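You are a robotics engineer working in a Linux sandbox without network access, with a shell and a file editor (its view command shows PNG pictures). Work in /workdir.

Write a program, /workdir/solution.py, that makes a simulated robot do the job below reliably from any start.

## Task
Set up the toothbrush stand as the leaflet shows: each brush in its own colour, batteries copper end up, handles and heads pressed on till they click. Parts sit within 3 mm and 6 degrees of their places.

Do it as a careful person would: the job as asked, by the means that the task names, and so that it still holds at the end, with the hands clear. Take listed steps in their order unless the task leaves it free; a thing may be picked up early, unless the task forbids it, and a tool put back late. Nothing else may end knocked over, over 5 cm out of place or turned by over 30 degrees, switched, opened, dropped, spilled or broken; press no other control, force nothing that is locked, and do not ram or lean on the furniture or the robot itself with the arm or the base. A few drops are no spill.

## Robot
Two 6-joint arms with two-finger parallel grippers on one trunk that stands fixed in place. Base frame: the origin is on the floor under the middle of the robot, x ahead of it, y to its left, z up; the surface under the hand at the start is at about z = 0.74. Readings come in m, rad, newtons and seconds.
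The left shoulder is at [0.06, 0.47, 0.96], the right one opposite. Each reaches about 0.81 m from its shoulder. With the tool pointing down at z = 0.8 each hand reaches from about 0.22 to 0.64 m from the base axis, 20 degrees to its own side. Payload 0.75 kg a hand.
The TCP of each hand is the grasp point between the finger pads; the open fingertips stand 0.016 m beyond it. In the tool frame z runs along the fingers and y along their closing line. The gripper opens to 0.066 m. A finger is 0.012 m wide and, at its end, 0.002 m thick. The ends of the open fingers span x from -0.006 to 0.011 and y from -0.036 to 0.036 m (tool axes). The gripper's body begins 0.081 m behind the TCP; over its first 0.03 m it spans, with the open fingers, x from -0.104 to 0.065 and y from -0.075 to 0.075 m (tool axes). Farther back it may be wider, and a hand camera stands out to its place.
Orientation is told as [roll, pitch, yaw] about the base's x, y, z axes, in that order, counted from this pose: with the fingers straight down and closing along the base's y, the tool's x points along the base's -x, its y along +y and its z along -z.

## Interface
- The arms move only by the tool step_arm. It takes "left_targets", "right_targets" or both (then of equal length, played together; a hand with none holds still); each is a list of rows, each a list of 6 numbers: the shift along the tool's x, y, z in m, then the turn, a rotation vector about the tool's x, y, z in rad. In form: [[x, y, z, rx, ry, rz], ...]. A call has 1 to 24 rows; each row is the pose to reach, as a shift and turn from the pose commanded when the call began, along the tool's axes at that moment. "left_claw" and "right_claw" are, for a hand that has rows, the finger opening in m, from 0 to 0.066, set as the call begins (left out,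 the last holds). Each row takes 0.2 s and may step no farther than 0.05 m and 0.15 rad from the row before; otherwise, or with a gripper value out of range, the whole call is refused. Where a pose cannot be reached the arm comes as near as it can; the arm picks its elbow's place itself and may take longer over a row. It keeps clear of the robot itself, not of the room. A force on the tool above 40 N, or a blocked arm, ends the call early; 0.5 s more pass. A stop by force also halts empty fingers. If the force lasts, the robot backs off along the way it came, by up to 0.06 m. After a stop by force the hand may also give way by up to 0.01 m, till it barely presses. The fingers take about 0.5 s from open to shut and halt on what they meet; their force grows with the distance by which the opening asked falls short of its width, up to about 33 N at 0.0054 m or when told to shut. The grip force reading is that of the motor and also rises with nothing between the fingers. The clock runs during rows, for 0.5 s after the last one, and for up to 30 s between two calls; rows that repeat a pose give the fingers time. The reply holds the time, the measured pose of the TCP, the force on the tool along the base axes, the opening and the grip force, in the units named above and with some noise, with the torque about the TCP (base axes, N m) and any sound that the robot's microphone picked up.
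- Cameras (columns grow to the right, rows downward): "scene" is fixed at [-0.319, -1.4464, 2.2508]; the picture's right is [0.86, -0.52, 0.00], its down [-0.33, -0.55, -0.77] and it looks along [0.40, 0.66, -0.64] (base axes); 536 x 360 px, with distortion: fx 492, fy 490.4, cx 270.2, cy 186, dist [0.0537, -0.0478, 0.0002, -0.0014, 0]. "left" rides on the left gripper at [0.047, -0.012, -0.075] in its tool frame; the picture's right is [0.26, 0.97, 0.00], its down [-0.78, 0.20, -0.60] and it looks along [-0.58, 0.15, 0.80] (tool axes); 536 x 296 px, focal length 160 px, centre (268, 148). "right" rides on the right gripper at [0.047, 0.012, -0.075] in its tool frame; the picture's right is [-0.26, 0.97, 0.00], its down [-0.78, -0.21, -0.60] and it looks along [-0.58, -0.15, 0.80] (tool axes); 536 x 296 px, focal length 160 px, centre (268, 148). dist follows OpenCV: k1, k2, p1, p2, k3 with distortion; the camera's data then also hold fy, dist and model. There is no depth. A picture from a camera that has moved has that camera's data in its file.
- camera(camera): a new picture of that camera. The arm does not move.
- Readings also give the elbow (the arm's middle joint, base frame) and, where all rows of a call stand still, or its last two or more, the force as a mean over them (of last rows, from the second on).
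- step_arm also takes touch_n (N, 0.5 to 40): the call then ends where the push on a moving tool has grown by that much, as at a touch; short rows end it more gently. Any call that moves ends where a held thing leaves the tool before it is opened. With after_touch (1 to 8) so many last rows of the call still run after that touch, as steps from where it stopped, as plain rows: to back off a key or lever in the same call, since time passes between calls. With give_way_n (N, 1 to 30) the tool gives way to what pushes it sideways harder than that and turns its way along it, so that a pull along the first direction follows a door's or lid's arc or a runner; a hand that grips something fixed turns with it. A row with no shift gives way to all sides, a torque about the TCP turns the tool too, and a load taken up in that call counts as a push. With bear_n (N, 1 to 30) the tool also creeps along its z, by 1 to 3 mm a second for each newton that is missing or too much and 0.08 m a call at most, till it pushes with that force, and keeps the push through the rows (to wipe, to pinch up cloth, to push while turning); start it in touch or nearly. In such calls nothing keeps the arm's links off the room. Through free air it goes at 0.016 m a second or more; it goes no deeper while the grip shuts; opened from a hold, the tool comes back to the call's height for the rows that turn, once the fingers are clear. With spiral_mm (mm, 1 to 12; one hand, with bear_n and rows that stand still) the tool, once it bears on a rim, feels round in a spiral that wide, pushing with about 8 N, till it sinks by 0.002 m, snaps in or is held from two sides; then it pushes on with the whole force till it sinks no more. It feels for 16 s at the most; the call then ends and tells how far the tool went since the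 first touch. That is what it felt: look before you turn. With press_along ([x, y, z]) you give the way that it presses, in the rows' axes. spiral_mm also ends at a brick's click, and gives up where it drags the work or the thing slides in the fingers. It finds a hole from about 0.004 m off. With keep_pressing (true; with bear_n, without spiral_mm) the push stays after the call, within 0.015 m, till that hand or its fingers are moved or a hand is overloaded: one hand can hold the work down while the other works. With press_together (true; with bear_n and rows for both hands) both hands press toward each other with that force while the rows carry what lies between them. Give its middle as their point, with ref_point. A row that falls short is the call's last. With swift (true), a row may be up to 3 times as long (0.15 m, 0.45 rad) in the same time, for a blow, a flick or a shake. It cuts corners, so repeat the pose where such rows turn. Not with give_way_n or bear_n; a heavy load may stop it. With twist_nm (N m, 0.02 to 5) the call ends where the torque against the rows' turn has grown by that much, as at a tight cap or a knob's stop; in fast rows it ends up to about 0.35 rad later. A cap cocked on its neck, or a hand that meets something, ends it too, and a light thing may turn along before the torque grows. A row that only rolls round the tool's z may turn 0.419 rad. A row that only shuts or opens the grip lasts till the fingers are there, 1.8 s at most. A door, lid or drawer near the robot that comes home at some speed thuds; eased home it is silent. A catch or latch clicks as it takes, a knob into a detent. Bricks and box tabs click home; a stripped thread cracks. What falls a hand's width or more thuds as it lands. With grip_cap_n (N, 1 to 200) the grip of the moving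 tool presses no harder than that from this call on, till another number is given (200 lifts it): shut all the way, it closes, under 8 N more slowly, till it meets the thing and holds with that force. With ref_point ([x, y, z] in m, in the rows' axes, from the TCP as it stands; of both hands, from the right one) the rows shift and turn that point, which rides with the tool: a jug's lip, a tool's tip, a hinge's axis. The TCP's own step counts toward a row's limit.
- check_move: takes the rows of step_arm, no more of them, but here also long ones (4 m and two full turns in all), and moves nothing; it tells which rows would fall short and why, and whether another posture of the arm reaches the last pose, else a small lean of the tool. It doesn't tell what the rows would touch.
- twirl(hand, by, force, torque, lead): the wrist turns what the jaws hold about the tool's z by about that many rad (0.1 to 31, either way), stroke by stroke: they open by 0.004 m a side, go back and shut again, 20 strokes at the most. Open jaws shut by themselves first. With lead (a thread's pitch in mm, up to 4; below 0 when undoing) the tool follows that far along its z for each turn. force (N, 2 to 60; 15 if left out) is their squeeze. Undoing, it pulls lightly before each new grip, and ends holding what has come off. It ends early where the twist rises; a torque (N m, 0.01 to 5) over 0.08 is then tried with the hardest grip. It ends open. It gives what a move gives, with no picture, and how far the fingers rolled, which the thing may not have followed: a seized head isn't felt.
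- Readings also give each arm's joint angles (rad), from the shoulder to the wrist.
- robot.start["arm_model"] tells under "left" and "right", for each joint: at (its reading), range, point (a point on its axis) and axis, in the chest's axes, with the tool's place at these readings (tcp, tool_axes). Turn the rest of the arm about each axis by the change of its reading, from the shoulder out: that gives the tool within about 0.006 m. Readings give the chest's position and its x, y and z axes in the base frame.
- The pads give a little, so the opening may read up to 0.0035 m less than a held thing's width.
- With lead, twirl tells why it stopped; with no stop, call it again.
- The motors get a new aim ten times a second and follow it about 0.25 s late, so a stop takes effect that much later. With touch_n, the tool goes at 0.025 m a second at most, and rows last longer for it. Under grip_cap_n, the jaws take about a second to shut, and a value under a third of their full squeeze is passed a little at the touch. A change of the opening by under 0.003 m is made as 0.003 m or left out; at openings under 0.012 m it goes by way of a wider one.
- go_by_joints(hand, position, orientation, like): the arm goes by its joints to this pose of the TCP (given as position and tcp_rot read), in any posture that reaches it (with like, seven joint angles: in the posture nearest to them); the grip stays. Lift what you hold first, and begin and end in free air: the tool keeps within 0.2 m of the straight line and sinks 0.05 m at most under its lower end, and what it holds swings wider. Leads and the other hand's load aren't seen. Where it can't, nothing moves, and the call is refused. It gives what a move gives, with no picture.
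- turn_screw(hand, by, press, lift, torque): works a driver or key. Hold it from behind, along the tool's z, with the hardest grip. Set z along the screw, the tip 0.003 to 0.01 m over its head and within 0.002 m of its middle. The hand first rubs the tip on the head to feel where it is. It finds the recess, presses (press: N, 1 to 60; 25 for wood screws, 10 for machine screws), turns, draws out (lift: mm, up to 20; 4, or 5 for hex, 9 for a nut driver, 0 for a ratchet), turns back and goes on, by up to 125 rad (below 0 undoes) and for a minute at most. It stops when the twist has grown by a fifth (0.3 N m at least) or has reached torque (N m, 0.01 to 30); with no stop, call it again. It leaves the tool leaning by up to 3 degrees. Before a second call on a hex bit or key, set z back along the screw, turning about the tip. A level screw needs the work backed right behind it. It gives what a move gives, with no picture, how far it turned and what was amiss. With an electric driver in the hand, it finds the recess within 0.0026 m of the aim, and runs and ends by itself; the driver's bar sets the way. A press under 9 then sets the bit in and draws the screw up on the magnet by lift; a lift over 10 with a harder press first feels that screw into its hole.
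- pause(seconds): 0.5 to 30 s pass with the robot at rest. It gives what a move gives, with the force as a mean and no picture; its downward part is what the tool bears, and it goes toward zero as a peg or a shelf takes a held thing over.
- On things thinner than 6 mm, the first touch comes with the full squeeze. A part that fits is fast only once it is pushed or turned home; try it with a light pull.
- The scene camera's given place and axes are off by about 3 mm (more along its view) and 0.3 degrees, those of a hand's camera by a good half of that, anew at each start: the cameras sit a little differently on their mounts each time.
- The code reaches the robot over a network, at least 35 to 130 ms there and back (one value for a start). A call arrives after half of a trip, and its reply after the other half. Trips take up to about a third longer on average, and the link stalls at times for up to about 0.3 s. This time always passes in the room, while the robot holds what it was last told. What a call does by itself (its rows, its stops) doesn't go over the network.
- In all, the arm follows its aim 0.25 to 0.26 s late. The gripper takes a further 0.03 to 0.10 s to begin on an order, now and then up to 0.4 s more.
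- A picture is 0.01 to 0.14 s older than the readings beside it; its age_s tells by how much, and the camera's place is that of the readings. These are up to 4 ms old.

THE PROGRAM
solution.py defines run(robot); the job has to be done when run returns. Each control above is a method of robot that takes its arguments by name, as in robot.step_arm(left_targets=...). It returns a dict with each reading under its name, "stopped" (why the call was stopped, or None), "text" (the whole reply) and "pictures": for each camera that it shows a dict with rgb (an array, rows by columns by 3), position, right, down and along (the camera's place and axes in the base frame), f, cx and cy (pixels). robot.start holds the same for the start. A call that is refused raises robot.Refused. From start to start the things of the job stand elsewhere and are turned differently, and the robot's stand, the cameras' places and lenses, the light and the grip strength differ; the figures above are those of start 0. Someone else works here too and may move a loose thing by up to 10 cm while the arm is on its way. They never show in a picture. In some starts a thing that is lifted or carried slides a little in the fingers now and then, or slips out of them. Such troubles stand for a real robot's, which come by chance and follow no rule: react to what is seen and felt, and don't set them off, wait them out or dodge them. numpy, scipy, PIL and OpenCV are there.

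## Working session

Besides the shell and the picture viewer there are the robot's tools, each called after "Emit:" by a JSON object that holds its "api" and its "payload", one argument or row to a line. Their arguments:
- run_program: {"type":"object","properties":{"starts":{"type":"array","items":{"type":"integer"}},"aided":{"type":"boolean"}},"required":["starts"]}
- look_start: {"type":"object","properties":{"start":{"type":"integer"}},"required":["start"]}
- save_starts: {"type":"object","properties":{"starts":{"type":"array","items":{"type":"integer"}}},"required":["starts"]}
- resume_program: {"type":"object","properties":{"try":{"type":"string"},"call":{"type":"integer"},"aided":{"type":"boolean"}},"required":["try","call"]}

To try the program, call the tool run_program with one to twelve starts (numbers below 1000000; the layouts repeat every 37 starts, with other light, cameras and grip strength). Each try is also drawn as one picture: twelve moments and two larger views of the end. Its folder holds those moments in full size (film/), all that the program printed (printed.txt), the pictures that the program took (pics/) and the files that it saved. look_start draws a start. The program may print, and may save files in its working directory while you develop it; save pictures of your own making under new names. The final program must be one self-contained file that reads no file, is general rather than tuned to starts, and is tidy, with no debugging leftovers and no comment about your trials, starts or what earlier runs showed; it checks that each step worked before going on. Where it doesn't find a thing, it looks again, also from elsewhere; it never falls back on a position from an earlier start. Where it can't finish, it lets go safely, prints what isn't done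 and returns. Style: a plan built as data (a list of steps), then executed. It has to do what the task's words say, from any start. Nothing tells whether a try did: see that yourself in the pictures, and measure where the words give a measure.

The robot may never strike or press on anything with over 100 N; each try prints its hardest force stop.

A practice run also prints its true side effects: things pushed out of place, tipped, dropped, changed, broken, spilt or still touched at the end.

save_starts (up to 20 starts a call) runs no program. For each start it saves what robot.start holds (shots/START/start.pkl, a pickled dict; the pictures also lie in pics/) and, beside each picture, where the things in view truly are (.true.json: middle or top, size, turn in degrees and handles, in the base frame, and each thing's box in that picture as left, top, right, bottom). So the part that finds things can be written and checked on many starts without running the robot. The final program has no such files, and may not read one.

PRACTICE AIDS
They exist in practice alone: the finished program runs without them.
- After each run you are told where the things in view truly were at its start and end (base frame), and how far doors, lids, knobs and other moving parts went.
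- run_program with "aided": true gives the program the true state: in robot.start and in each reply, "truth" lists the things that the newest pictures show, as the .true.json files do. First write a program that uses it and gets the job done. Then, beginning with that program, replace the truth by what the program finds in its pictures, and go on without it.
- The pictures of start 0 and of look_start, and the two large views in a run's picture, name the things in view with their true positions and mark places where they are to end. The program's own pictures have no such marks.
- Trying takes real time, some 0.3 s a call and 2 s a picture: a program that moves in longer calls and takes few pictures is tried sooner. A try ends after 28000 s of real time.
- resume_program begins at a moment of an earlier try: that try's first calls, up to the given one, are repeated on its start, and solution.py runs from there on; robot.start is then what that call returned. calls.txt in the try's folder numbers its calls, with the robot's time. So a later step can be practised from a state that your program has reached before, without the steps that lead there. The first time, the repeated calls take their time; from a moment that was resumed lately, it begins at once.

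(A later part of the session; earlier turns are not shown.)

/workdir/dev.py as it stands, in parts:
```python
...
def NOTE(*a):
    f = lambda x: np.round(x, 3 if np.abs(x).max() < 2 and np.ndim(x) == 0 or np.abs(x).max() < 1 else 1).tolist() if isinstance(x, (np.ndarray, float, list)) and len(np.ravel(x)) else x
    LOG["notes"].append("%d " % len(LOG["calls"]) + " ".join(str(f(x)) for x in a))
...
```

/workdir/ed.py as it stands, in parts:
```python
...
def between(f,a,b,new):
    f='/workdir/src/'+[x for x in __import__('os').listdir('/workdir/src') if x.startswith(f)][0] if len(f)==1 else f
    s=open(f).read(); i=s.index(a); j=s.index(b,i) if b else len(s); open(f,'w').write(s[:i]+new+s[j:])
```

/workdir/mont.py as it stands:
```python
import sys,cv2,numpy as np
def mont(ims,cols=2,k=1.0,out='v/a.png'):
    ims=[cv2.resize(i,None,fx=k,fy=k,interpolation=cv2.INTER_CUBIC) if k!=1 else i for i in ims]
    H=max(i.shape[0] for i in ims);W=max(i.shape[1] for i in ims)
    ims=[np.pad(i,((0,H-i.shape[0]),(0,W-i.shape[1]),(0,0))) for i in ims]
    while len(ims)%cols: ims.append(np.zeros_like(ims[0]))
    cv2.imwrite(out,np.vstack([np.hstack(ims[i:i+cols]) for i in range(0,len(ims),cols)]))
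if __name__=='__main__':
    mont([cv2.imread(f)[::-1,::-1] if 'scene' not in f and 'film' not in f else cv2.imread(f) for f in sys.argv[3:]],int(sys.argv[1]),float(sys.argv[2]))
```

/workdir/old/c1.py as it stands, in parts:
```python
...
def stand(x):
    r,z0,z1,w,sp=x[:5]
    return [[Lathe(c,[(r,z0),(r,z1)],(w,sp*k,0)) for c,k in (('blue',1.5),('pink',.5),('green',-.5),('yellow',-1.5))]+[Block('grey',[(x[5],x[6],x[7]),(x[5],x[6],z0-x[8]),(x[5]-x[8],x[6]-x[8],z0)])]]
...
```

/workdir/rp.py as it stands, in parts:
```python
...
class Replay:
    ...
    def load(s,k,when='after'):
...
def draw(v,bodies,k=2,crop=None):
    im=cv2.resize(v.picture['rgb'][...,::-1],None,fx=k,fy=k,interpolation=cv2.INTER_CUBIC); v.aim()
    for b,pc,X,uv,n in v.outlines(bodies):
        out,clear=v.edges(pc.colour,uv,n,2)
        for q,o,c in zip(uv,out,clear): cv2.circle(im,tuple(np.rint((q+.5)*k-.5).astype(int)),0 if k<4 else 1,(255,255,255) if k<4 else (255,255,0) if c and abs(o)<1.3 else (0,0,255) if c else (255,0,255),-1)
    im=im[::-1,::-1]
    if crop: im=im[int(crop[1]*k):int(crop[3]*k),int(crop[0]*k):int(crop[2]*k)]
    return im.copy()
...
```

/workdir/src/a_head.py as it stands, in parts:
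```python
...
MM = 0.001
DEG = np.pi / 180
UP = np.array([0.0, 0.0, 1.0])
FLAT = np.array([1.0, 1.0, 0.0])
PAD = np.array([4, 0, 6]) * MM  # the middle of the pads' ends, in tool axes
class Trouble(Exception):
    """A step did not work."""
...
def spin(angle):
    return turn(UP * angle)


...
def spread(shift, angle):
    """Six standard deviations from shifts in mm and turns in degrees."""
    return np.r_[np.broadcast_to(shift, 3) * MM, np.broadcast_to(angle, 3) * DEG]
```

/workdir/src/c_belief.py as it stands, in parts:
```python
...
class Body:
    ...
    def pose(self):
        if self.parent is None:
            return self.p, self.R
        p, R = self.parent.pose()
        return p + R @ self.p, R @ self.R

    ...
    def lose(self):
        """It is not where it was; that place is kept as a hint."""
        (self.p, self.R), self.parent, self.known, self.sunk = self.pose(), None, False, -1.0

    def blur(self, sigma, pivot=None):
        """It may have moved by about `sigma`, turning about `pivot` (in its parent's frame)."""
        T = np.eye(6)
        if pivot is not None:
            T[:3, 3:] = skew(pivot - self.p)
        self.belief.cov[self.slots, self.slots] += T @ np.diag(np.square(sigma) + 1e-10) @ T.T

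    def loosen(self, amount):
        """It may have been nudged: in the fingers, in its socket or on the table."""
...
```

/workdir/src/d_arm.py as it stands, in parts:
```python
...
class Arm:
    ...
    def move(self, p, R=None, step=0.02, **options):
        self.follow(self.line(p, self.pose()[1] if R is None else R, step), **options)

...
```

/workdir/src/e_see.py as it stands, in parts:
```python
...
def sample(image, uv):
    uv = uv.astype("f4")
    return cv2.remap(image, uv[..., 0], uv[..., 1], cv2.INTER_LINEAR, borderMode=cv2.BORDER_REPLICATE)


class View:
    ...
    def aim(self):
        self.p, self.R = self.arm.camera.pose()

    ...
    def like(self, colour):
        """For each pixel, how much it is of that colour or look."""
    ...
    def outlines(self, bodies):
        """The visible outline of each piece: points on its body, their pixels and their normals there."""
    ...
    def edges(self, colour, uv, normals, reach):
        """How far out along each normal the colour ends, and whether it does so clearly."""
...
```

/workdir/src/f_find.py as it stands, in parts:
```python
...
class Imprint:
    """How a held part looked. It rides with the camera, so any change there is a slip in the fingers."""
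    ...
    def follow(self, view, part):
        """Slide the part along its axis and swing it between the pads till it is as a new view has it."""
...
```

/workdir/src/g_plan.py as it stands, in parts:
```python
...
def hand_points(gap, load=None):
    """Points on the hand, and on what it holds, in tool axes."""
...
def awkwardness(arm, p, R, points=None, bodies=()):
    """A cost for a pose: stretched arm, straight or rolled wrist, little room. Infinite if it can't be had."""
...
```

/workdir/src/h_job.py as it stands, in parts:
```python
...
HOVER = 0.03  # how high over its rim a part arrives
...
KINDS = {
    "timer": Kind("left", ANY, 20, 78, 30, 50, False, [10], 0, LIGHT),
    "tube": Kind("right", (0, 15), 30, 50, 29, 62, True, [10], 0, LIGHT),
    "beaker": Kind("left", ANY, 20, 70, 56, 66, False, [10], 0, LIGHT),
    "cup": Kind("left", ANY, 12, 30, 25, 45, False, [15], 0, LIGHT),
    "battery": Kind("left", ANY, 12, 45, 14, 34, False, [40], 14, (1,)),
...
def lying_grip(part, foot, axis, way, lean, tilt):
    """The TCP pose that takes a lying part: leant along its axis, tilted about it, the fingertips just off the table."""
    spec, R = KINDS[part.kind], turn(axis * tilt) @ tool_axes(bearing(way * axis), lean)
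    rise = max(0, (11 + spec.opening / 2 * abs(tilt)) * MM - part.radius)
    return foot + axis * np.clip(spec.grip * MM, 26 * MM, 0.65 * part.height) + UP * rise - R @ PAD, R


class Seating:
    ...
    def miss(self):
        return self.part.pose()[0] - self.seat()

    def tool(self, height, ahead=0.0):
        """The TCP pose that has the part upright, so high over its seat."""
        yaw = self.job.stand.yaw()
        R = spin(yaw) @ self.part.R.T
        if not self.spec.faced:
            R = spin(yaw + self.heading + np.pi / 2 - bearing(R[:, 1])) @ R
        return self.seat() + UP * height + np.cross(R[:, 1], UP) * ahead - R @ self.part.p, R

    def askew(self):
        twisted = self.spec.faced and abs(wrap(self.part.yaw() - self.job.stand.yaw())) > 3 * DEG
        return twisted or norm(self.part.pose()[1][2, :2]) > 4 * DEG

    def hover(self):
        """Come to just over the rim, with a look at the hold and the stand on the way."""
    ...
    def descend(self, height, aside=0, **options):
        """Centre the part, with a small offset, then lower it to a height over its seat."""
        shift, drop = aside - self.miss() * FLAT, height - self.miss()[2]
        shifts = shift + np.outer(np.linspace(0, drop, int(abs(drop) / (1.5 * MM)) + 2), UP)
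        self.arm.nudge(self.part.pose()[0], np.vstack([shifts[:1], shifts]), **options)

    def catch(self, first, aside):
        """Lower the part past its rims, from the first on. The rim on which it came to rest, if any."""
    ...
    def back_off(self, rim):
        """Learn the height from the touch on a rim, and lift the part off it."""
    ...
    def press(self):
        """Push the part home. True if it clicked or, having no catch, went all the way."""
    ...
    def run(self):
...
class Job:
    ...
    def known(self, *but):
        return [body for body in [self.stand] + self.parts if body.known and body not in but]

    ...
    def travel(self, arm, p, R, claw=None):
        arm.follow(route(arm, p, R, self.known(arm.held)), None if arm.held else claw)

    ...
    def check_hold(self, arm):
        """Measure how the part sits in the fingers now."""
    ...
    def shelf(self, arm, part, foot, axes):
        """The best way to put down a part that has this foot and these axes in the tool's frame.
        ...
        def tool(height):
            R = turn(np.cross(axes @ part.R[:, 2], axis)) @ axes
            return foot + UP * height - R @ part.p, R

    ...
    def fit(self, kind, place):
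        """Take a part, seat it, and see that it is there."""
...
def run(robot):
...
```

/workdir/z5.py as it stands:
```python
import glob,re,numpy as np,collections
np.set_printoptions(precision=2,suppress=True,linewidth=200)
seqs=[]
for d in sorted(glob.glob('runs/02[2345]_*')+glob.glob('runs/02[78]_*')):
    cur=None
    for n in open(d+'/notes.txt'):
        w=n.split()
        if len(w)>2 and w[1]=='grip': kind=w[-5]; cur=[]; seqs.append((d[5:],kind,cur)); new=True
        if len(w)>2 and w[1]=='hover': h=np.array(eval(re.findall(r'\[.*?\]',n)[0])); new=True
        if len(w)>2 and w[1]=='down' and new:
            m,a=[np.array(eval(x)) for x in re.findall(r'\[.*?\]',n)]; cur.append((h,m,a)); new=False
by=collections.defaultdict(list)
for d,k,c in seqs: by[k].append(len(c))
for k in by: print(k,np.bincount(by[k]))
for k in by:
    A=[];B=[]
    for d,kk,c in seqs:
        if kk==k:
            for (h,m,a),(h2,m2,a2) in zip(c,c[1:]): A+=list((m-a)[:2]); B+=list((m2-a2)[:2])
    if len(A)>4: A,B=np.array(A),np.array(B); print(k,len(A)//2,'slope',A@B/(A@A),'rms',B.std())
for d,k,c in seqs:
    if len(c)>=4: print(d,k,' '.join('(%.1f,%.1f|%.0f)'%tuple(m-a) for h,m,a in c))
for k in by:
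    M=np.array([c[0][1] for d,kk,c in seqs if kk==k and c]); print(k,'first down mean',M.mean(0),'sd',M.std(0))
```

View /workdir/v/a.png

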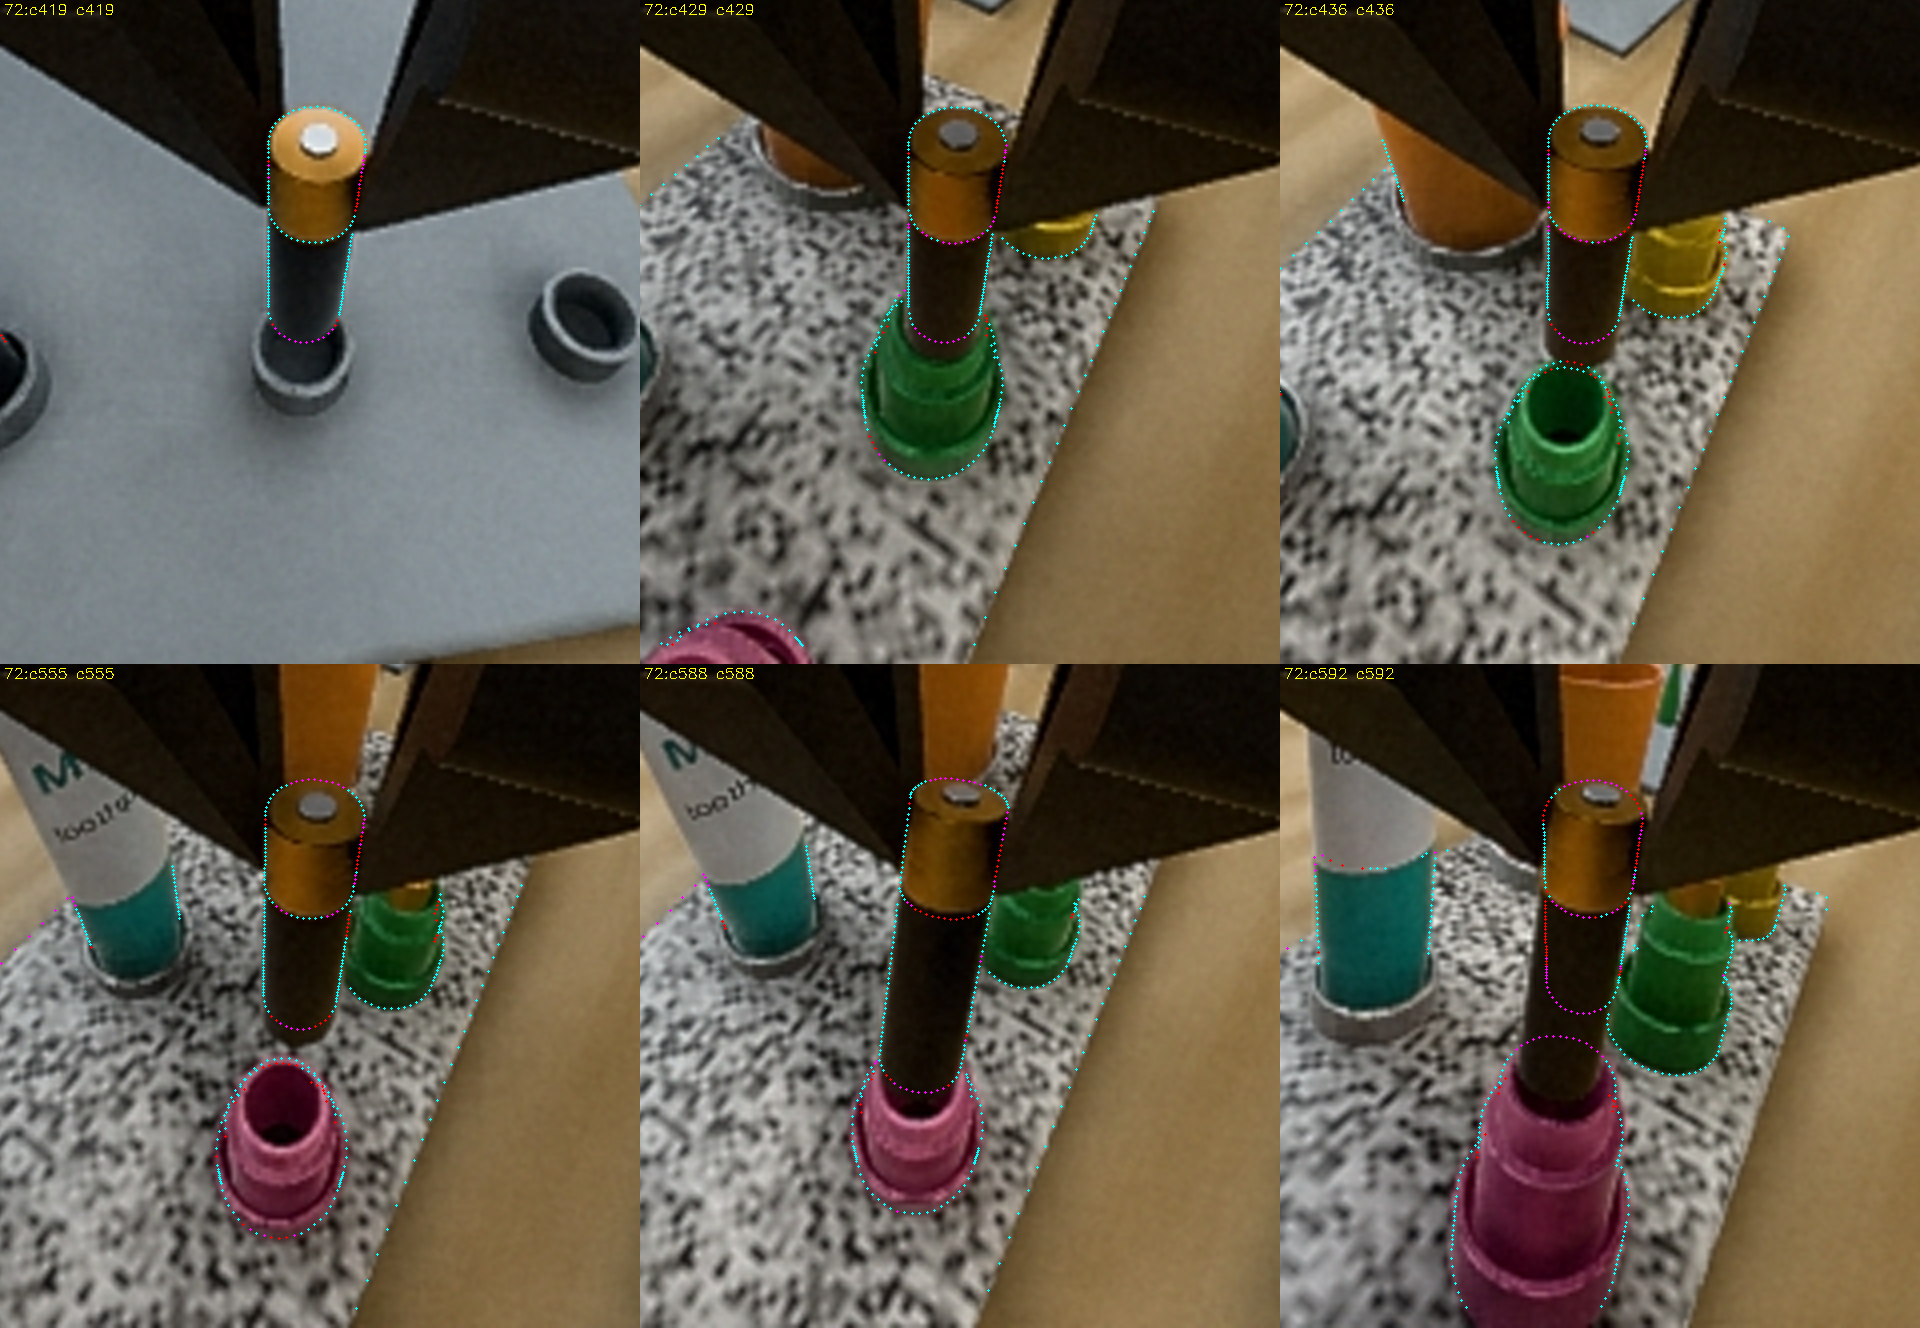

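```bash
cd /workdir && sed -i "s/glob.glob('runs\/02\[78\]_\*')/glob.glob('runs\/02[789]_*')/" z5.py && python3 z5.py | cut -c1-260
```

```text
beaker [ 6 65  3  1  0  0  1  0  0  0  0  0  0  0  0  1]
timer [ 9 58  5  2]
tube [15 47 10  5  2  0  2  0  0  0  0  2]
cup [ 20 231   1]
battery [  8 180   4   2   1   1   0   0   1   0   0   1   1   0   0   1]
handle [  3 139  25   3   4   1]
head [  8 157   1   1   1]
beaker 24 slope 0.908128794384323 rms 3.6761297011159826
timer 9 slope 0.5286966712728928 rms 3.5106717780694527
tube 56 slope 0.7714828840464112 rms 1.772817423197242
battery 57 slope 0.7450401722760401 rms 1.7472450296389543
handle 47 slope 0.6035868150386413 rms 1.1747148860426802
head 6 slope 0.6916458948991392 rms 1.2314642932523685
022_start15 tube (2.9,3.6|10) (3.2,6.4|11) (2.6,2.9|9) (2.0,1.1|7) (2.3,1.9|7) (0.1,1.2|4)
023_start32 head (1.1,3.7|20) (0.4,3.5|19) (0.6,3.1|19) (-0.4,0.9|12)
023_start51 handle (0.7,1.5|16) (2.3,3.1|8) (1.8,3.4|9) (0.9,-2.2|12)
024_start45 handle (1.3,3.2|21) (0.8,3.4|21) (0.5,0.7|15) (0.4,-0.2|14)
024_start57 battery (2.0,-1.3|33) (0.6,-0.0|30) (0.4,0.0|29) (-0.0,0.2|30) (-0.1,-0.2|31) (1.7,0.9|30) (0.8,-0.3|31) (0.7,-2.5|39) (0.1,-0.3|32) (1.2,-3.5|38) (1.1,-1.7|32) (1.0,-1.4|32) (1.5,-2.8|40) (1.4,-0.2|32) (0.6,-0.7|32)
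024_start64 battery (0.8,-1.8|37) (1.2,-2.4|37) (0.1,-0.9|31) (-0.5,1.2|30) (0.2,0.5|30) (0.5,0.5|31) (0.4,1.4|30) (1.7,1.5|30) (0.3,-0.8|30) (1.6,-0.4|32) (0.6,0.2|30)
024_start65 tube (2.7,5.4|9) (2.0,4.4|9) (4.0,5.9|10) (1.4,2.0|9) (2.2,5.1|9) (1.8,4.7|10) (1.3,-0.1|7) (2.2,6.0|9) (2.3,4.2|10) (2.0,-0.5|1) (0.2,1.9|3)
024_start65 handle (0.3,3.6|18) (-0.1,1.6|15) (1.0,5.5|9) (-0.3,3.6|17) (0.3,1.6|15)
025_start64 battery (2.4,-6.1|38) (2.2,-5.4|38) (1.7,-5.9|38) (0.8,-1.1|32)
025_start64 battery (3.1,-1.5|38) (3.1,-2.0|38) (1.7,-2.3|38) (1.4,-2.1|39) (0.9,-2.3|32)
025_start64 handle (2.0,1.6|17) (1.1,2.3|18) (1.9,1.3|16) (0.6,0.5|15)
025_start65 handle (1.7,1.4|16) (2.3,2.7|9) (1.8,1.7|8) (1.4,1.8|16)
025_start67 tube (2.2,2.1|8) (3.3,2.4|8) (2.9,2.6|8) (-0.2,-0.2|2)
025_start69 tube (2.2,1.8|7) (2.8,6.0|10) (1.1,1.8|7) (0.5,-0.2|2)
027_start5 beaker (11.5,-2.2|17) (8.1,-3.2|14) (6.1,-3.9|12) (6.0,-0.2|12) (8.1,-3.2|13) (9.0,-2.7|14)
027_start5 tube (7.9,5.5|22) (6.7,4.6|20) (6.1,4.7|20) (7.4,3.4|17) (5.5,4.8|18) (6.0,4.2|17)
028_start3 tube (2.1,2.8|10) (2.6,3.0|10) (2.4,1.2|9) (2.0,2.5|10) (1.9,2.7|9) (1.8,2.4|9) (1.4,1.5|10) (3.6,2.0|8) (3.0,0.9|8) (3.3,2.8|11) (3.3,3.4|10)
028_start4 beaker (3.6,-4.4|10) (3.0,-4.7|10) (3.3,-4.6|10) (3.0,-3.1|10) (1.9,-3.3|10) (2.8,-3.5|10) (2.3,-2.4|10) (2.2,-2.9|9) (2.7,-3.0|10) (1.8,-3.0|9) (1.9,-3.7|9) (1.5,-5.2|10) (2.4,-3.9|9) (2.1,-4.7|9) (0.0,-4.5|10)
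029_start72 battery (0.9,-1.9|37) (1.3,-2.1|38) (1.1,-2.1|38) (2.0,-2.1|39) (0.0,-1.5|39) (0.6,-2.2|39) (1.1,-1.3|39) (1.5,-1.8|39) (1.3,-2.1|40) (1.3,-2.6|39) (1.1,-2.0|39) (0.9,-2.6|39)
029_start72 battery (1.1,-2.5|36) (0.7,-2.9|37) (1.3,-3.2|38) (1.2,-2.4|38) (1.1,-2.8|38) (1.8,-3.3|39) (2.4,-3.0|39) (2.8,-4.1|39)
beaker first down mean [ 1.21 -0.55  3.  ] sd [1.4  0.91 2.46]
timer first down mean [1.85 0.3  3.02] sd [1.94 0.85 3.09]
tube first down mean [0.91 0.74 3.89] sd [1.27 1.22 3.54]
cup first down mean [ 1.23 -0.28  7.41] sd [0.55 0.67 1.35]
battery first down mean [ 0.4  -0.24 31.27] sd [0.9  1.18 1.89]
handle first down mean [ 0.35  0.26 14.08] sd [0.8  1.06 1.41]
head first down mean [ 0.22  0.64 12.27] sd [0.66 0.71 1.44]
```

```bash
cd /workdir && cat > z7.py <<'EOF'
from rp import *
np.set_printoptions(precision=2,suppress=True,linewidth=220)
R=Replay('029_start72'); ims=[]
for c in (419,422,429,436,555,592):
    k=[i for i,sn in enumerate(R.L['snaps']) if sn['call']<=c][-1]
    v=R.load(k,'before'); b=v.arm.held; v.aim()
    p,Rr=b.pose()
    for bb,pc,X,uv,n in v.outlines(R.job.known()):
        if bb is b and pc.colour=='black':
            f=X[:,2]<1e-3; out,clear=v.edges('black',uv[f],n[f],7); print(c,'foot',out,clear.astype(int))
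            m=np.argmin(n[f][:,1]); t=np.arange(-12,13,2)
            print((sample(v.rgb,(uv[f][m]+t[:,None]*n[f][m])[None])[0].T*100).astype(int))
    ims.append(cv2.resize((np.repeat(v.like('black')[...,None],3,2)*255).astype('u1'),None,fx=3,fy=3)[::-1,::-1][130*3:,188*3:348*3].copy())
    s=b.slots; print('sd',np.sqrt(np.diag(R.job.belief.cov)[s])/spread(1,1))
mont(ims,3)
EOF
python3 z7.py
```

```text
419 foot [-1.5 -0.5 -0.5  0.   3.   4.5  7.   7.   7.   0.   0.   0.   0.   7.   7.   5.5  3.5 -2.5 -2.  -1.5] [1 1 1 1 1 1 1 1 0 0 0 0 0 1 1 1 1 1 1 1]
[[ 6  6  7  7  8 10  8 10  9 11 10 12 50]
 [ 7  7  7  9  9 11  9 12 11 13 13 15 53]
 [ 7  7  8  9  9 12 10 12 12 14 14 17 56]]
sd [1.54 0.47 0.82 0.57 1.99 0.55]
422 foot [-2.  -2.  -2.5 -1.5 -1.  -1.  -0.5 -0.5 -1.  -0.5  1.   1.  -0.5  0.   0.  -0.5 -0.5 -1.5 -2.  -2. ] [1 1 1 1 1 1 1 1 1 1 1 1 1 1 1 1 1 1 1 1]
[[12 12 13 13 15 13 18 33 51 27 30 47 36]
 [ 9 10 10 11 12 10 15 32 49 25 29 46 36]
 [ 3  3  3  3  5  4 12 29 47 22 27 44 33]]
sd [1.17 0.32 0.73 0.41 1.59 0.57]
429 foot [-0.5 -1.  -1.   4.   0.   4.5  4.5  5.5  5.5  6.   6.   6.   5.5  4.5  3.5  2.   0.   0.  -0.5 -0.5] [1 1 1 1 1 1 1 1 1 1 1 1 1 1 1 1 1 1 1 1]
[[ 9 10 11 11 12 11 12 13  9  6  9  8  3]
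 [ 6  7  8  8  7  8  8  9 11 23 29 28 21]
 [ 1  2  3  2  3  2  3  4  3  6  8  7  4]]
sd [0.96 0.36 0.62 0.45 1.16 0.65]
436 foot [-1.  -0.5  0.   0.5  1.   2.   4.   6.   7.   0.   0.   6.5  6.5  6.   3.5  1.5  0.5  0.  -0.5 -1. ] [1 1 1 1 1 1 1 1 0 0 0 1 1 1 1 1 1 1 1 1]
[[10 10 11 12 12 11 13 14 14 12 15  0  0]
 [ 6  6  7  8  8  7  9  9  9 11 26 18 17]
 [ 1  1  1  2  1  0  2  2  2  2 12  3  3]]
sd [0.7  0.35 0.64 0.35 0.6  0.34]
555 foot [-0.5 -0.5  0.   0.  -0.5  1.   2.5  3.5  4.   5.   5.5  6.   4.5  4.5  4.   3.   1.5  0.5  0.  -0.5 -0.5] [1 1 1 1 1 1 1 1 1 1 1 1 1 1 1 1 1 1 1 1 1]
[[ 8  9 10  9  9  9  9 12 11 27 39 46 23]
 [ 5  5  8  6  6  6  5  7  8 25 28 23  1]
 [ 1  1  3  1  1  1  0  2  3 23 31 32  9]]
sd [1.01 0.35 0.67 0.35 1.1  0.34]
592 foot [-2.   4.5  5.   5.5  7.   0.   0.   0.   0.   0.   0.   0.   0.   5.   2.   0.5 -0.5 -0.5 -1.  -1.5] [1 1 1 1 1 0 0 0 0 0 0 0 0 1 1 1 1 1 1 1]
[[ 7 10  8  8  8  8  8 10  9  9  9  9 11]
 [ 5  6  5  4  5  5  5  5  5  6  6  6  6]
 [ 0  2  0  0  0  0  0  1  0  0  0  0  0]]
sd [0.71 0.35 0.5  0.35 0.6  0.34]
```

View /workdir/v/a.png

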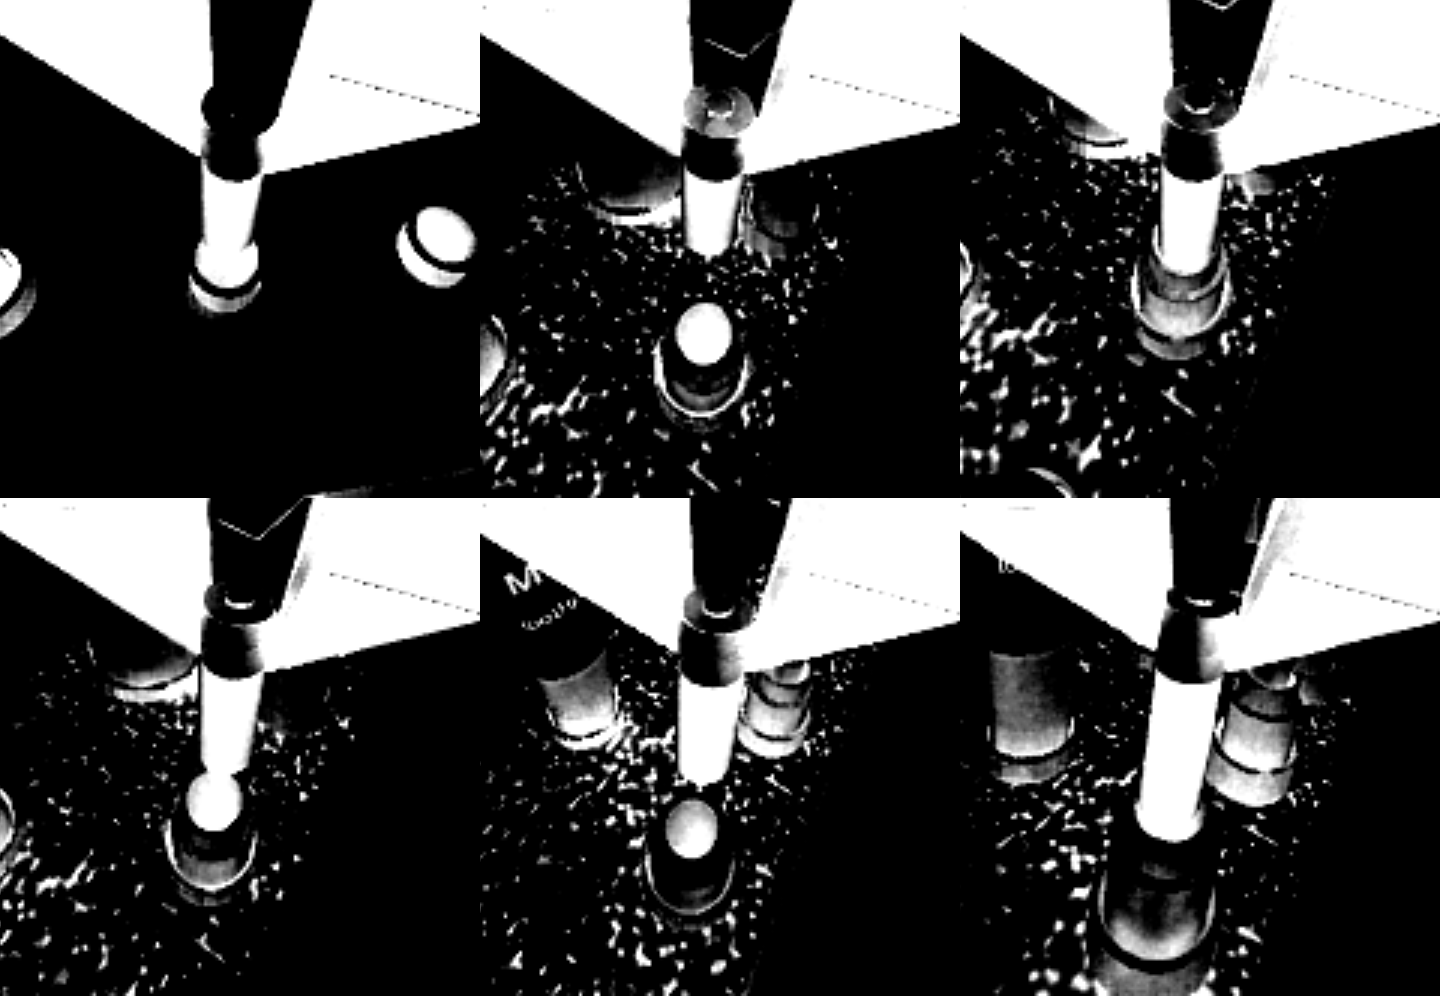

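```bash
cd /workdir && cat > z8.py <<'EOF'
from rp import *
np.set_printoptions(precision=1,suppress=True,linewidth=220)
def ang(b): return np.arctan2(-b.R[0,2],-b.R[2,2])/DEG
def snap(R,c): return [i for i,sn in enumerate(R.L['snaps']) if sn['call']<=c][-1]
R=Replay('029_start72'); ims=[]
for c0,cs in ((422,(426,429,436,440)),(541,(545,548,555,562,574,592))):
    v=R.load(snap(R,c0),'after'); b=v.arm.held; im=Imprint(v,b); p0,R0=b.p,b.R; print('ref',c0,b.p*1e3,ang(b))
    for c in cs:
        v=R.load(snap(R,c),'before'); b=v.arm.held; b.p,b.R=p0,R0; im.slipped=np.zeros(2)
        im.follow(v,b); a1=ang(b); s=im.slipped.copy()
        b.blur(spread([0.2,0.05,0.3],[0.3,float(sys.argv[1]),0.3]),PAD)
        v.fit(R.job.known()); print(c,'imprint',s,'%.1f'%a1,'fit',b.p*1e3,'%.1f %.2f'%(ang(b),b.match))
        x=draw(v,R.job.known(),3,(208,140,328,296)); cv2.putText(x,'c%d'%c,(3,14),0,.5,(0,255,255)); ims.append(x)
mont(ims,5)
EOF
python3 z8.py 4
```

```text
ref 422 [11.8  0.4 53.3] 11.259152130292273
426 imprint [0. 0.] 11.3 fit [15.1  0.3 52.7] 15.5 0.76
429 imprint [0. 0.] 11.3 fit [16.3 -0.1 52.2] 17.2 0.77
436 imprint [-1.  8.] 19.3 fit [17.3 -0.3 51. ] 18.6 0.68
440 imprint [0. 0.] 11.3 fit [16.7 -0.1 52. ] 17.5 0.74
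ref 541 [12.  -0.1 53.4] 10.681397644811463
545 imprint [0. 0.] 10.7 fit [14.8 -0.5 52.9] 14.2 0.80
548 imprint [0. 0.] 10.7 fit [16.1 -0.5 52.4] 16.2 0.86
555 imprint [-1.5  9. ] 19.7 fit [18.4 -0.5 50.6] 19.1 0.72
562 imprint [-1.5 11. ] 21.7 fit [20.3 -0.5 49.6] 22.0 0.84
574 imprint [-2. 16.] 26.7 fit [24.1 -0.6 47.4] 27.4 0.77
592 imprint [-1.5  0. ] 10.7 fit [19.1  0.8 50.4] 19.9 0.40
```

View /workdir/v/a.png

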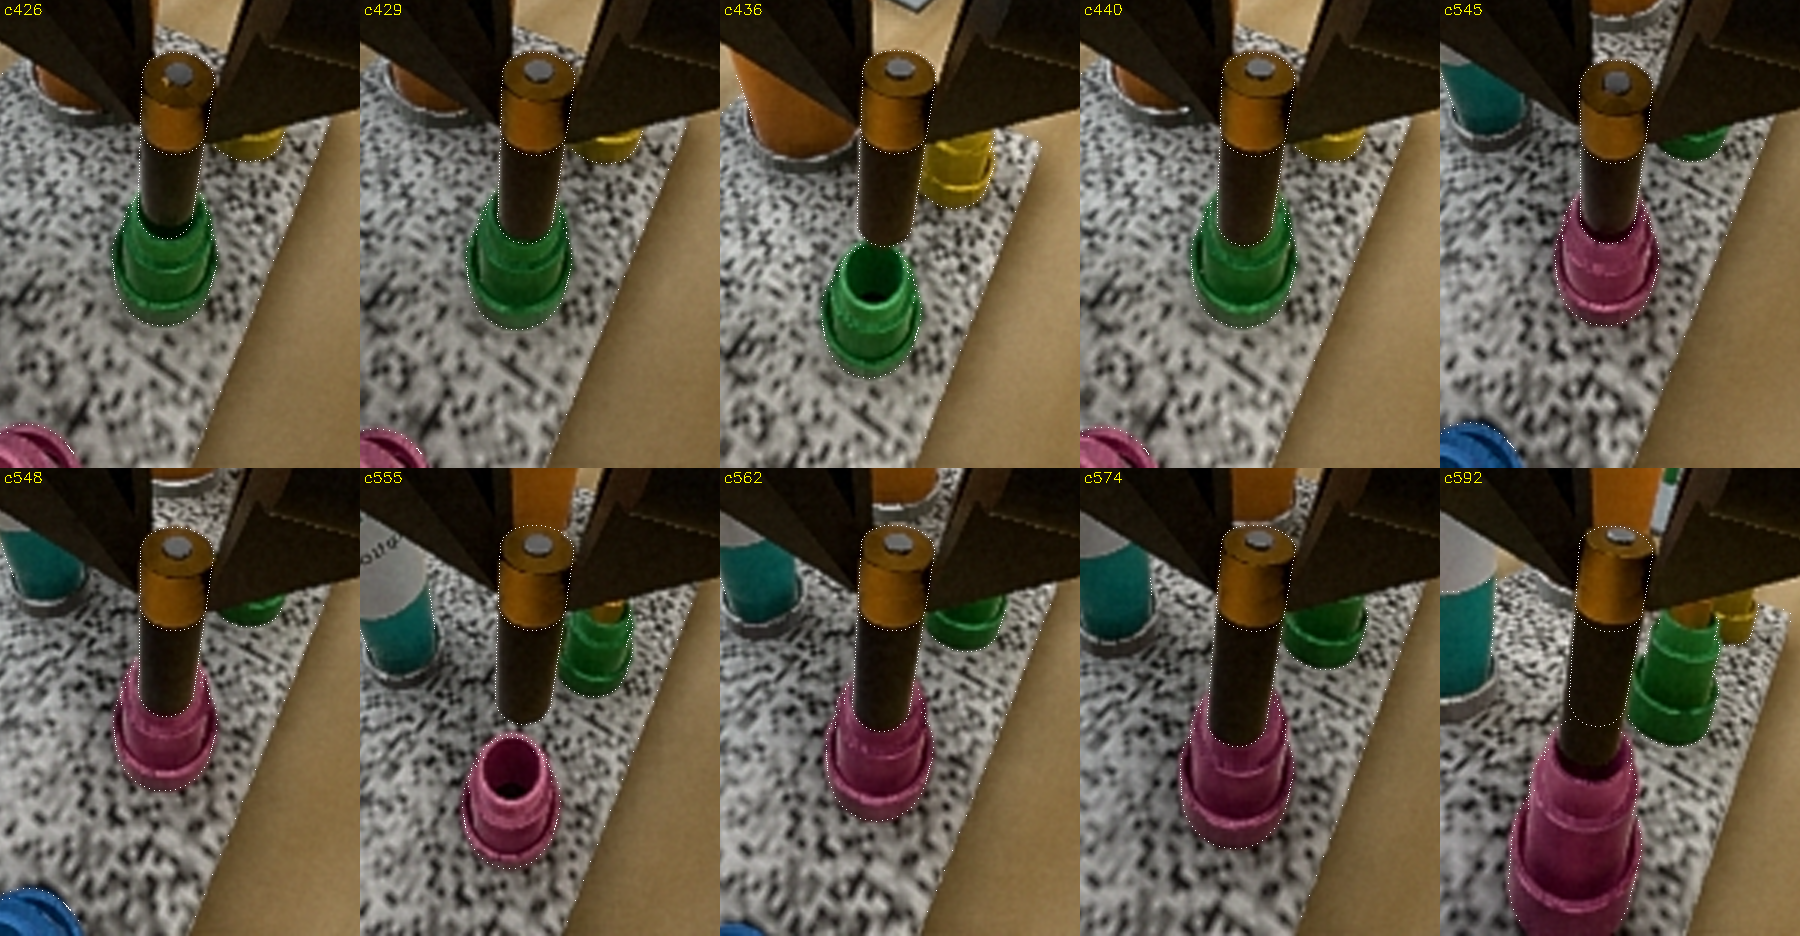

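```bash
cd /workdir && cat > e2.py <<'EOF'
from ed import *
between('h','    def hover(self):','    def descend(','''    def hover(self):
        """Come to just over the rim, with a look at the hold and the stand on the way."""
        job, arm, rim = self.job, self.arm, self.rims[0]
        job.travel(arm, *self.tool(rim + HOVER, 0.01))
        arm.imprint = Imprint(job.check_hold(arm), self.part)
        if job.stand.shown > 30 and job.stand.match < 0.3:
            job.stand.lose()
            raise Trouble("the stand is not where it was")
        arm.move(*self.tool(rim + 0.016), 0.01)
        arm.move(*self.tool(rim + 0.008), 0.003)
        self.descend(rim + 0.004)
        job.check_hold(arm)

''')
between('h','    def catch(self','    def back_off(','''    def catch(self, aside):
        """Lower the part past its rims. The rim on which it came to rest, if any."""
        for rim in self.rims:
            self.descend(max(rim - 0.009, 0) if rim == self.rims[-1] else rim - 0.006, aside, force=np.zeros(3))
            NOTE("down", self.miss() * 1e3, aside * 1e3)  #D
            if self.miss()[2] > rim - 3.5 * MM:
                return rim
        return None

''')
between('h','    def run(self):\n        arm, rim, fresh','\n\n# ---------------------------------------------------------------- the job','''    def run(self):
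        arm, lead = self.arm, np.zeros(3)
        arm.heard = ""
        for attempt in range(14):
            self.hover()
            if self.askew():
                continue
            NOTE("hover", self.miss() * 1e3, self.part.match)  #D
            aside = lead + spin(2.4 * attempt)[:, 0] * 0.7 * MM * max(0, attempt - 2) ** 0.5
            rim = self.catch(aside)
            self.job.stand.loosen(0.5)
            if rim is not None:
                lead = np.clip(0.3 * lead - 0.3 * (self.miss() * FLAT - aside), -1.5 * MM, 1.5 * MM)  # against the stray
                self.back_off(rim)
            elif self.press():
                return
            else:
                arm.move(arm.pose()[0] + UP * (self.rims[0] + 0.008 - self.miss()[2]), step=0.005)
            self.part.blur(spread([0.2, 0.05, 0.3], [0.3, 3.5, 0.3]), PAD)  # the touch may have swung it
        raise Trouble("the %s does not go in" % self.part.name)
''')
EOF
cat ed.py; python3 e2.py; grep -n "def run(self)" -B3 -A28 src/h_job.py | tail -12; for s in 76 77 78 79; do echo == $s; grep -A12 "forced drop \(battery\|blue head\)" runs/029_start$s/notes.txt | cut -c1-170 | grep -v 'snap\|expect\|over\|approach miss'; done; tail -12 runs/029_start79/notes.txt | cut -c1-150
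```

```text
def sub(f,a,b):
    f='/workdir/src/'+[x for x in __import__('os').listdir('/workdir/src') if x.startswith(f)][0] if len(f)==1 else f
    s=open(f).read(); assert s.count(a)==1,(f,s.count(a),a); open(f,'w').write(s.replace(a,b))
def between(f,a,b,new):
    f='/workdir/src/'+[x for x in __import__('os').listdir('/workdir/src') if x.startswith(f)][0] if len(f)==1 else f
    s=open(f).read(); i=s.index(a); j=s.index(b,i) if b else len(s); open(f,'w').write(s[:i]+new+s[j:])
130-                arm.move(arm.pose()[0] + UP * (self.rims[0] + 0.008 - self.miss()[2]), step=0.005)
131-            self.part.blur(spread([0.2, 0.05, 0.3], [0.3, 3.5, 0.3]), PAD)  # the touch may have swung it
132-        raise Trouble("the %s does not go in" % self.part.name)
133-
134-
135-# ---------------------------------------------------------------- the job
136-
137-# For each hand: where it looks for its parts, and where it may put one down.
138-SPOTS = {"left": [(0.68, 0.38), (0.55, 0.38), (0.55, 0.36), (0.56, 0.52), (0.56, 0.24), (0.38, 0.4), (0.35, 0.15)],
139-         "right": [(0.58, -0.28), (0.46, -0.28), (0.46, -0.26), (0.5, -0.42), (0.5, -0.14), (0.3, -0.35), (0.35, -0.1)]}
140-SHELVES = {"left": [(0.36, 0.3), (0.36, 0.38), (0.3, 0.3), (0.42, 0.2), (0.48, 0.14), (0.55, 0.14)],
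141-           "right": [(0.31, -0.24), (0.31, -0.32), (0.31, -0.42), (0.46, -0.06), (0.53, -0.06)]}
== 76
337 TEXT forced drop battery 0.6 [0.424, 0.064, 0.909]
338 HEARD thud, thud
339 TROUBLE the battery slipped from the fingers
343 located battery [0.339, 0.335, 0.396, 0.353] [0.42, 0.068, 0.747] [0.5, -0.866, 0.0]
345 located battery [0.364, 0.361, 0.366, 0.364] [0.81, -0.104, 0.747] [0.94, -0.342, 0.0]
347 located battery [0.26, 0.332, 0.377, 0.321] [0.42, 0.068, 0.747] [0.5, -0.866, 0.0]
349 located battery [0.26, 0.312, 0.375, 0.311] [0.42, 0.071, 0.747] [0.342, -0.94, 0.0]
351 located battery [0.208, 0.292, 0.382, 0.268] [0.42, 0.068, 0.747] [0.5, -0.866, 0.0]
351 TROUBLE the battery is not to be seen
355 located battery [0.335, 0.334, 0.421, 0.372] [0.42, 0.068, 0.747] [0.5, -0.866, 0.0]
357 end battery 0.785 0.0 [0.458, -0.889, -0.003]
== 77
505 TEXT forced drop blue head 0.6 [0.441, -0.141, 0.894]
506 HEARD thud
507 TROUBLE the blue head slipped from the fingers
511 located blue head [0.616, 0.553, 0.498, 0.493] [0.44, -0.139, 0.74] [0.0, 0.0, 1.0]
511 TROUBLE the right hand can't bring the blue head to its place
511 TROUBLE the right hand can't bring the blue head to its place
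511 TROUBLE the right hand can't bring the blue head to its place
511 TROUBLE the right hand can't bring the blue head to its place
511 TROUBLE the right hand can't bring the blue head to its place
512 real 674.6 cpu 61.0
== 78
338 TEXT forced drop battery 0.5 [0.503, 0.133, 0.864]
339 HEARD thud
340 TROUBLE the battery slipped from the fingers
344 located battery [0.263, 0.261, 0.284, 0.285] [0.769, -0.115, 0.755] [0.766, -0.643, 0.0]
346 located battery [0.162, 0.193, 0.31, 0.338] [0.321, -0.068, 0.755] [0.643, 0.766, 0.0]
348 located battery [0.234, 0.25, 0.274, 0.338] [0.321, -0.068, 0.755] [0.643, 0.766, 0.0]
350 located battery [0.181, 0.222, 0.343, 0.338] [0.503, 0.141, 0.747] [0.0, 1.0, 0.0]
352 located battery [0.182, 0.226, 0.343, 0.278] [0.503, 0.141, 0.747] [0.0, 1.0, 0.0]
352 TROUBLE the battery is not to be seen
== 79
254 TEXT forced drop battery 0.6 [0.444, 0.056, 0.867]
255 HEARD thud
256 TROUBLE the battery slipped from the fingers
260 located battery [0.243, 0.276, 0.512, 0.421] [0.445, 0.064, 0.747] [0.174, 0.985, 0.0]
262 end battery 0.597 0.0 [0.223, 0.975, -0.002]
262 end battery 0.256 0.0 [-0.221, -0.975, 0.001]
262 pick up battery 34.1 [1.0, -0.5, 0.0]
278 shelf 33.0 [0.366, 0.404, 0.747] [-0.258, -0.966, 0.0]
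278 TROUBLE a pose is out of the left arm's reach
278 shelf 33.0 [0.366, 0.404, 0.747] [-0.258, -0.966, 0.0]
278 TROUBLE a pose is out of the left arm's reach
278 shelf 33.0 [0.366, 0.404, 0.747] [-0.258, -0.966, 0.0]
278 TROUBLE a pose is out of the left arm's reach
278 shelf 33.0 [0.366, 0.404, 0.747] [-0.258, -0.966, 0.0]
278 TROUBLE a pose is out of the left arm's reach
278 shelf 33.0 [0.366, 0.404, 0.747] [-0.258, -0.966, 0.0]
278 TROUBLE a pose is out of the left arm's reach
278 shelf 33.0 [0.366, 0.404, 0.747] [-0.258, -0.966, 0.0]
279 real 380.1 cpu 39.2
```

```bash
cd /workdir && cat > z6.py <<'EOF'
from rp import *
np.set_printoptions(precision=2,suppress=True,linewidth=200)
for run,kind,c in (('029_start72','battery',629),('029_start76','battery',357),('029_start74','cup',999),('028_start7','timer',999),('029_start73','timer',999)):
    R=Replay(run); job=R.job
    ks=[i for i,sn in enumerate(R.L['snaps']) if sn['call']<=c and any(b[3] and b[2] is None and b[1][2,2]<.5 for b in sn['after']['bodies'][1:20])]
    k=ks[-2]; v=R.load(k); arm=v.arm
    part=[p for p in job.parts if p.known and p.parent is None and p.R[2,2]<.5][0]
    print(run,part.name,part.p,part.R[:,2])
    opening=KINDS[part.kind].opening*MM; points,others=hand_points(opening),job.known(part)
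    for way in (1,-1):
        row=[]
        for lean in np.arange(-60,61,15):
            p,Rr=lying_grip(part,part.p,part.R[:,2],way,lean*DEG,0)
            c1=awkwardness(arm,p,Rr,points,others); c0=awkwardness(arm,p,Rr)
            row.append('%d:%.0f/%.0f/%.0f'%(lean,c0,c1,job.shelf(arm,part,(part.p-p)@Rr,Rr.T@part.R)[0]))
        print('  way',way,' '.join(row))
EOF
python3 z6.py
```

```text
029_start72 battery [0.47 0.15 0.75] [ 0.71 -0.71 -0.01]
  way 1 -60:inf/inf/0 -45:inf/inf/1 -30:inf/inf/34 -15:inf/inf/inf 0:1/1/inf 15:0/0/inf 30:7/8/inf 45:inf/inf/inf 60:inf/inf/inf
  way -1 -60:inf/inf/inf -45:inf/inf/inf -30:inf/inf/34 -15:inf/inf/35 0:inf/inf/34 15:inf/inf/32 30:inf/inf/32 45:inf/inf/0 60:inf/inf/0
029_start76 battery [0.42 0.07 0.75] [ 0.46 -0.89 -0.  ]
  way 1 -60:inf/inf/0 -45:inf/inf/0 -30:inf/inf/34 -15:inf/inf/inf 0:3/inf/inf 15:0/inf/inf 30:4/inf/inf 45:inf/inf/inf 60:inf/inf/inf
  way -1 -60:inf/inf/inf -45:inf/inf/inf -30:inf/inf/34 -15:inf/inf/33 0:inf/inf/31 15:inf/inf/31 30:inf/inf/31 45:inf/inf/0 60:inf/inf/0
029_start74 yellow cup [0.61 0.33 0.76] [-0.48 -0.88  0.  ]
  way 1 -60:inf/inf/0 -45:inf/inf/1 -30:inf/inf/34 -15:inf/inf/inf 0:inf/inf/inf 15:inf/inf/inf 30:inf/inf/inf 45:inf/inf/inf 60:inf/inf/inf
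  way -1 -60:inf/inf/inf -45:inf/inf/inf -30:inf/inf/33 -15:3/inf/34 0:2/inf/32 15:1/inf/32 30:1/inf/32 45:1/inf/33 60:inf/inf/0Traceback (most recent call last):
  File "/workdir/z6.py", line 6, in <module>
    k=ks[-2]; v=R.load(k); arm=v.arm
      ~~^^^^
IndexError: list index out of range
```

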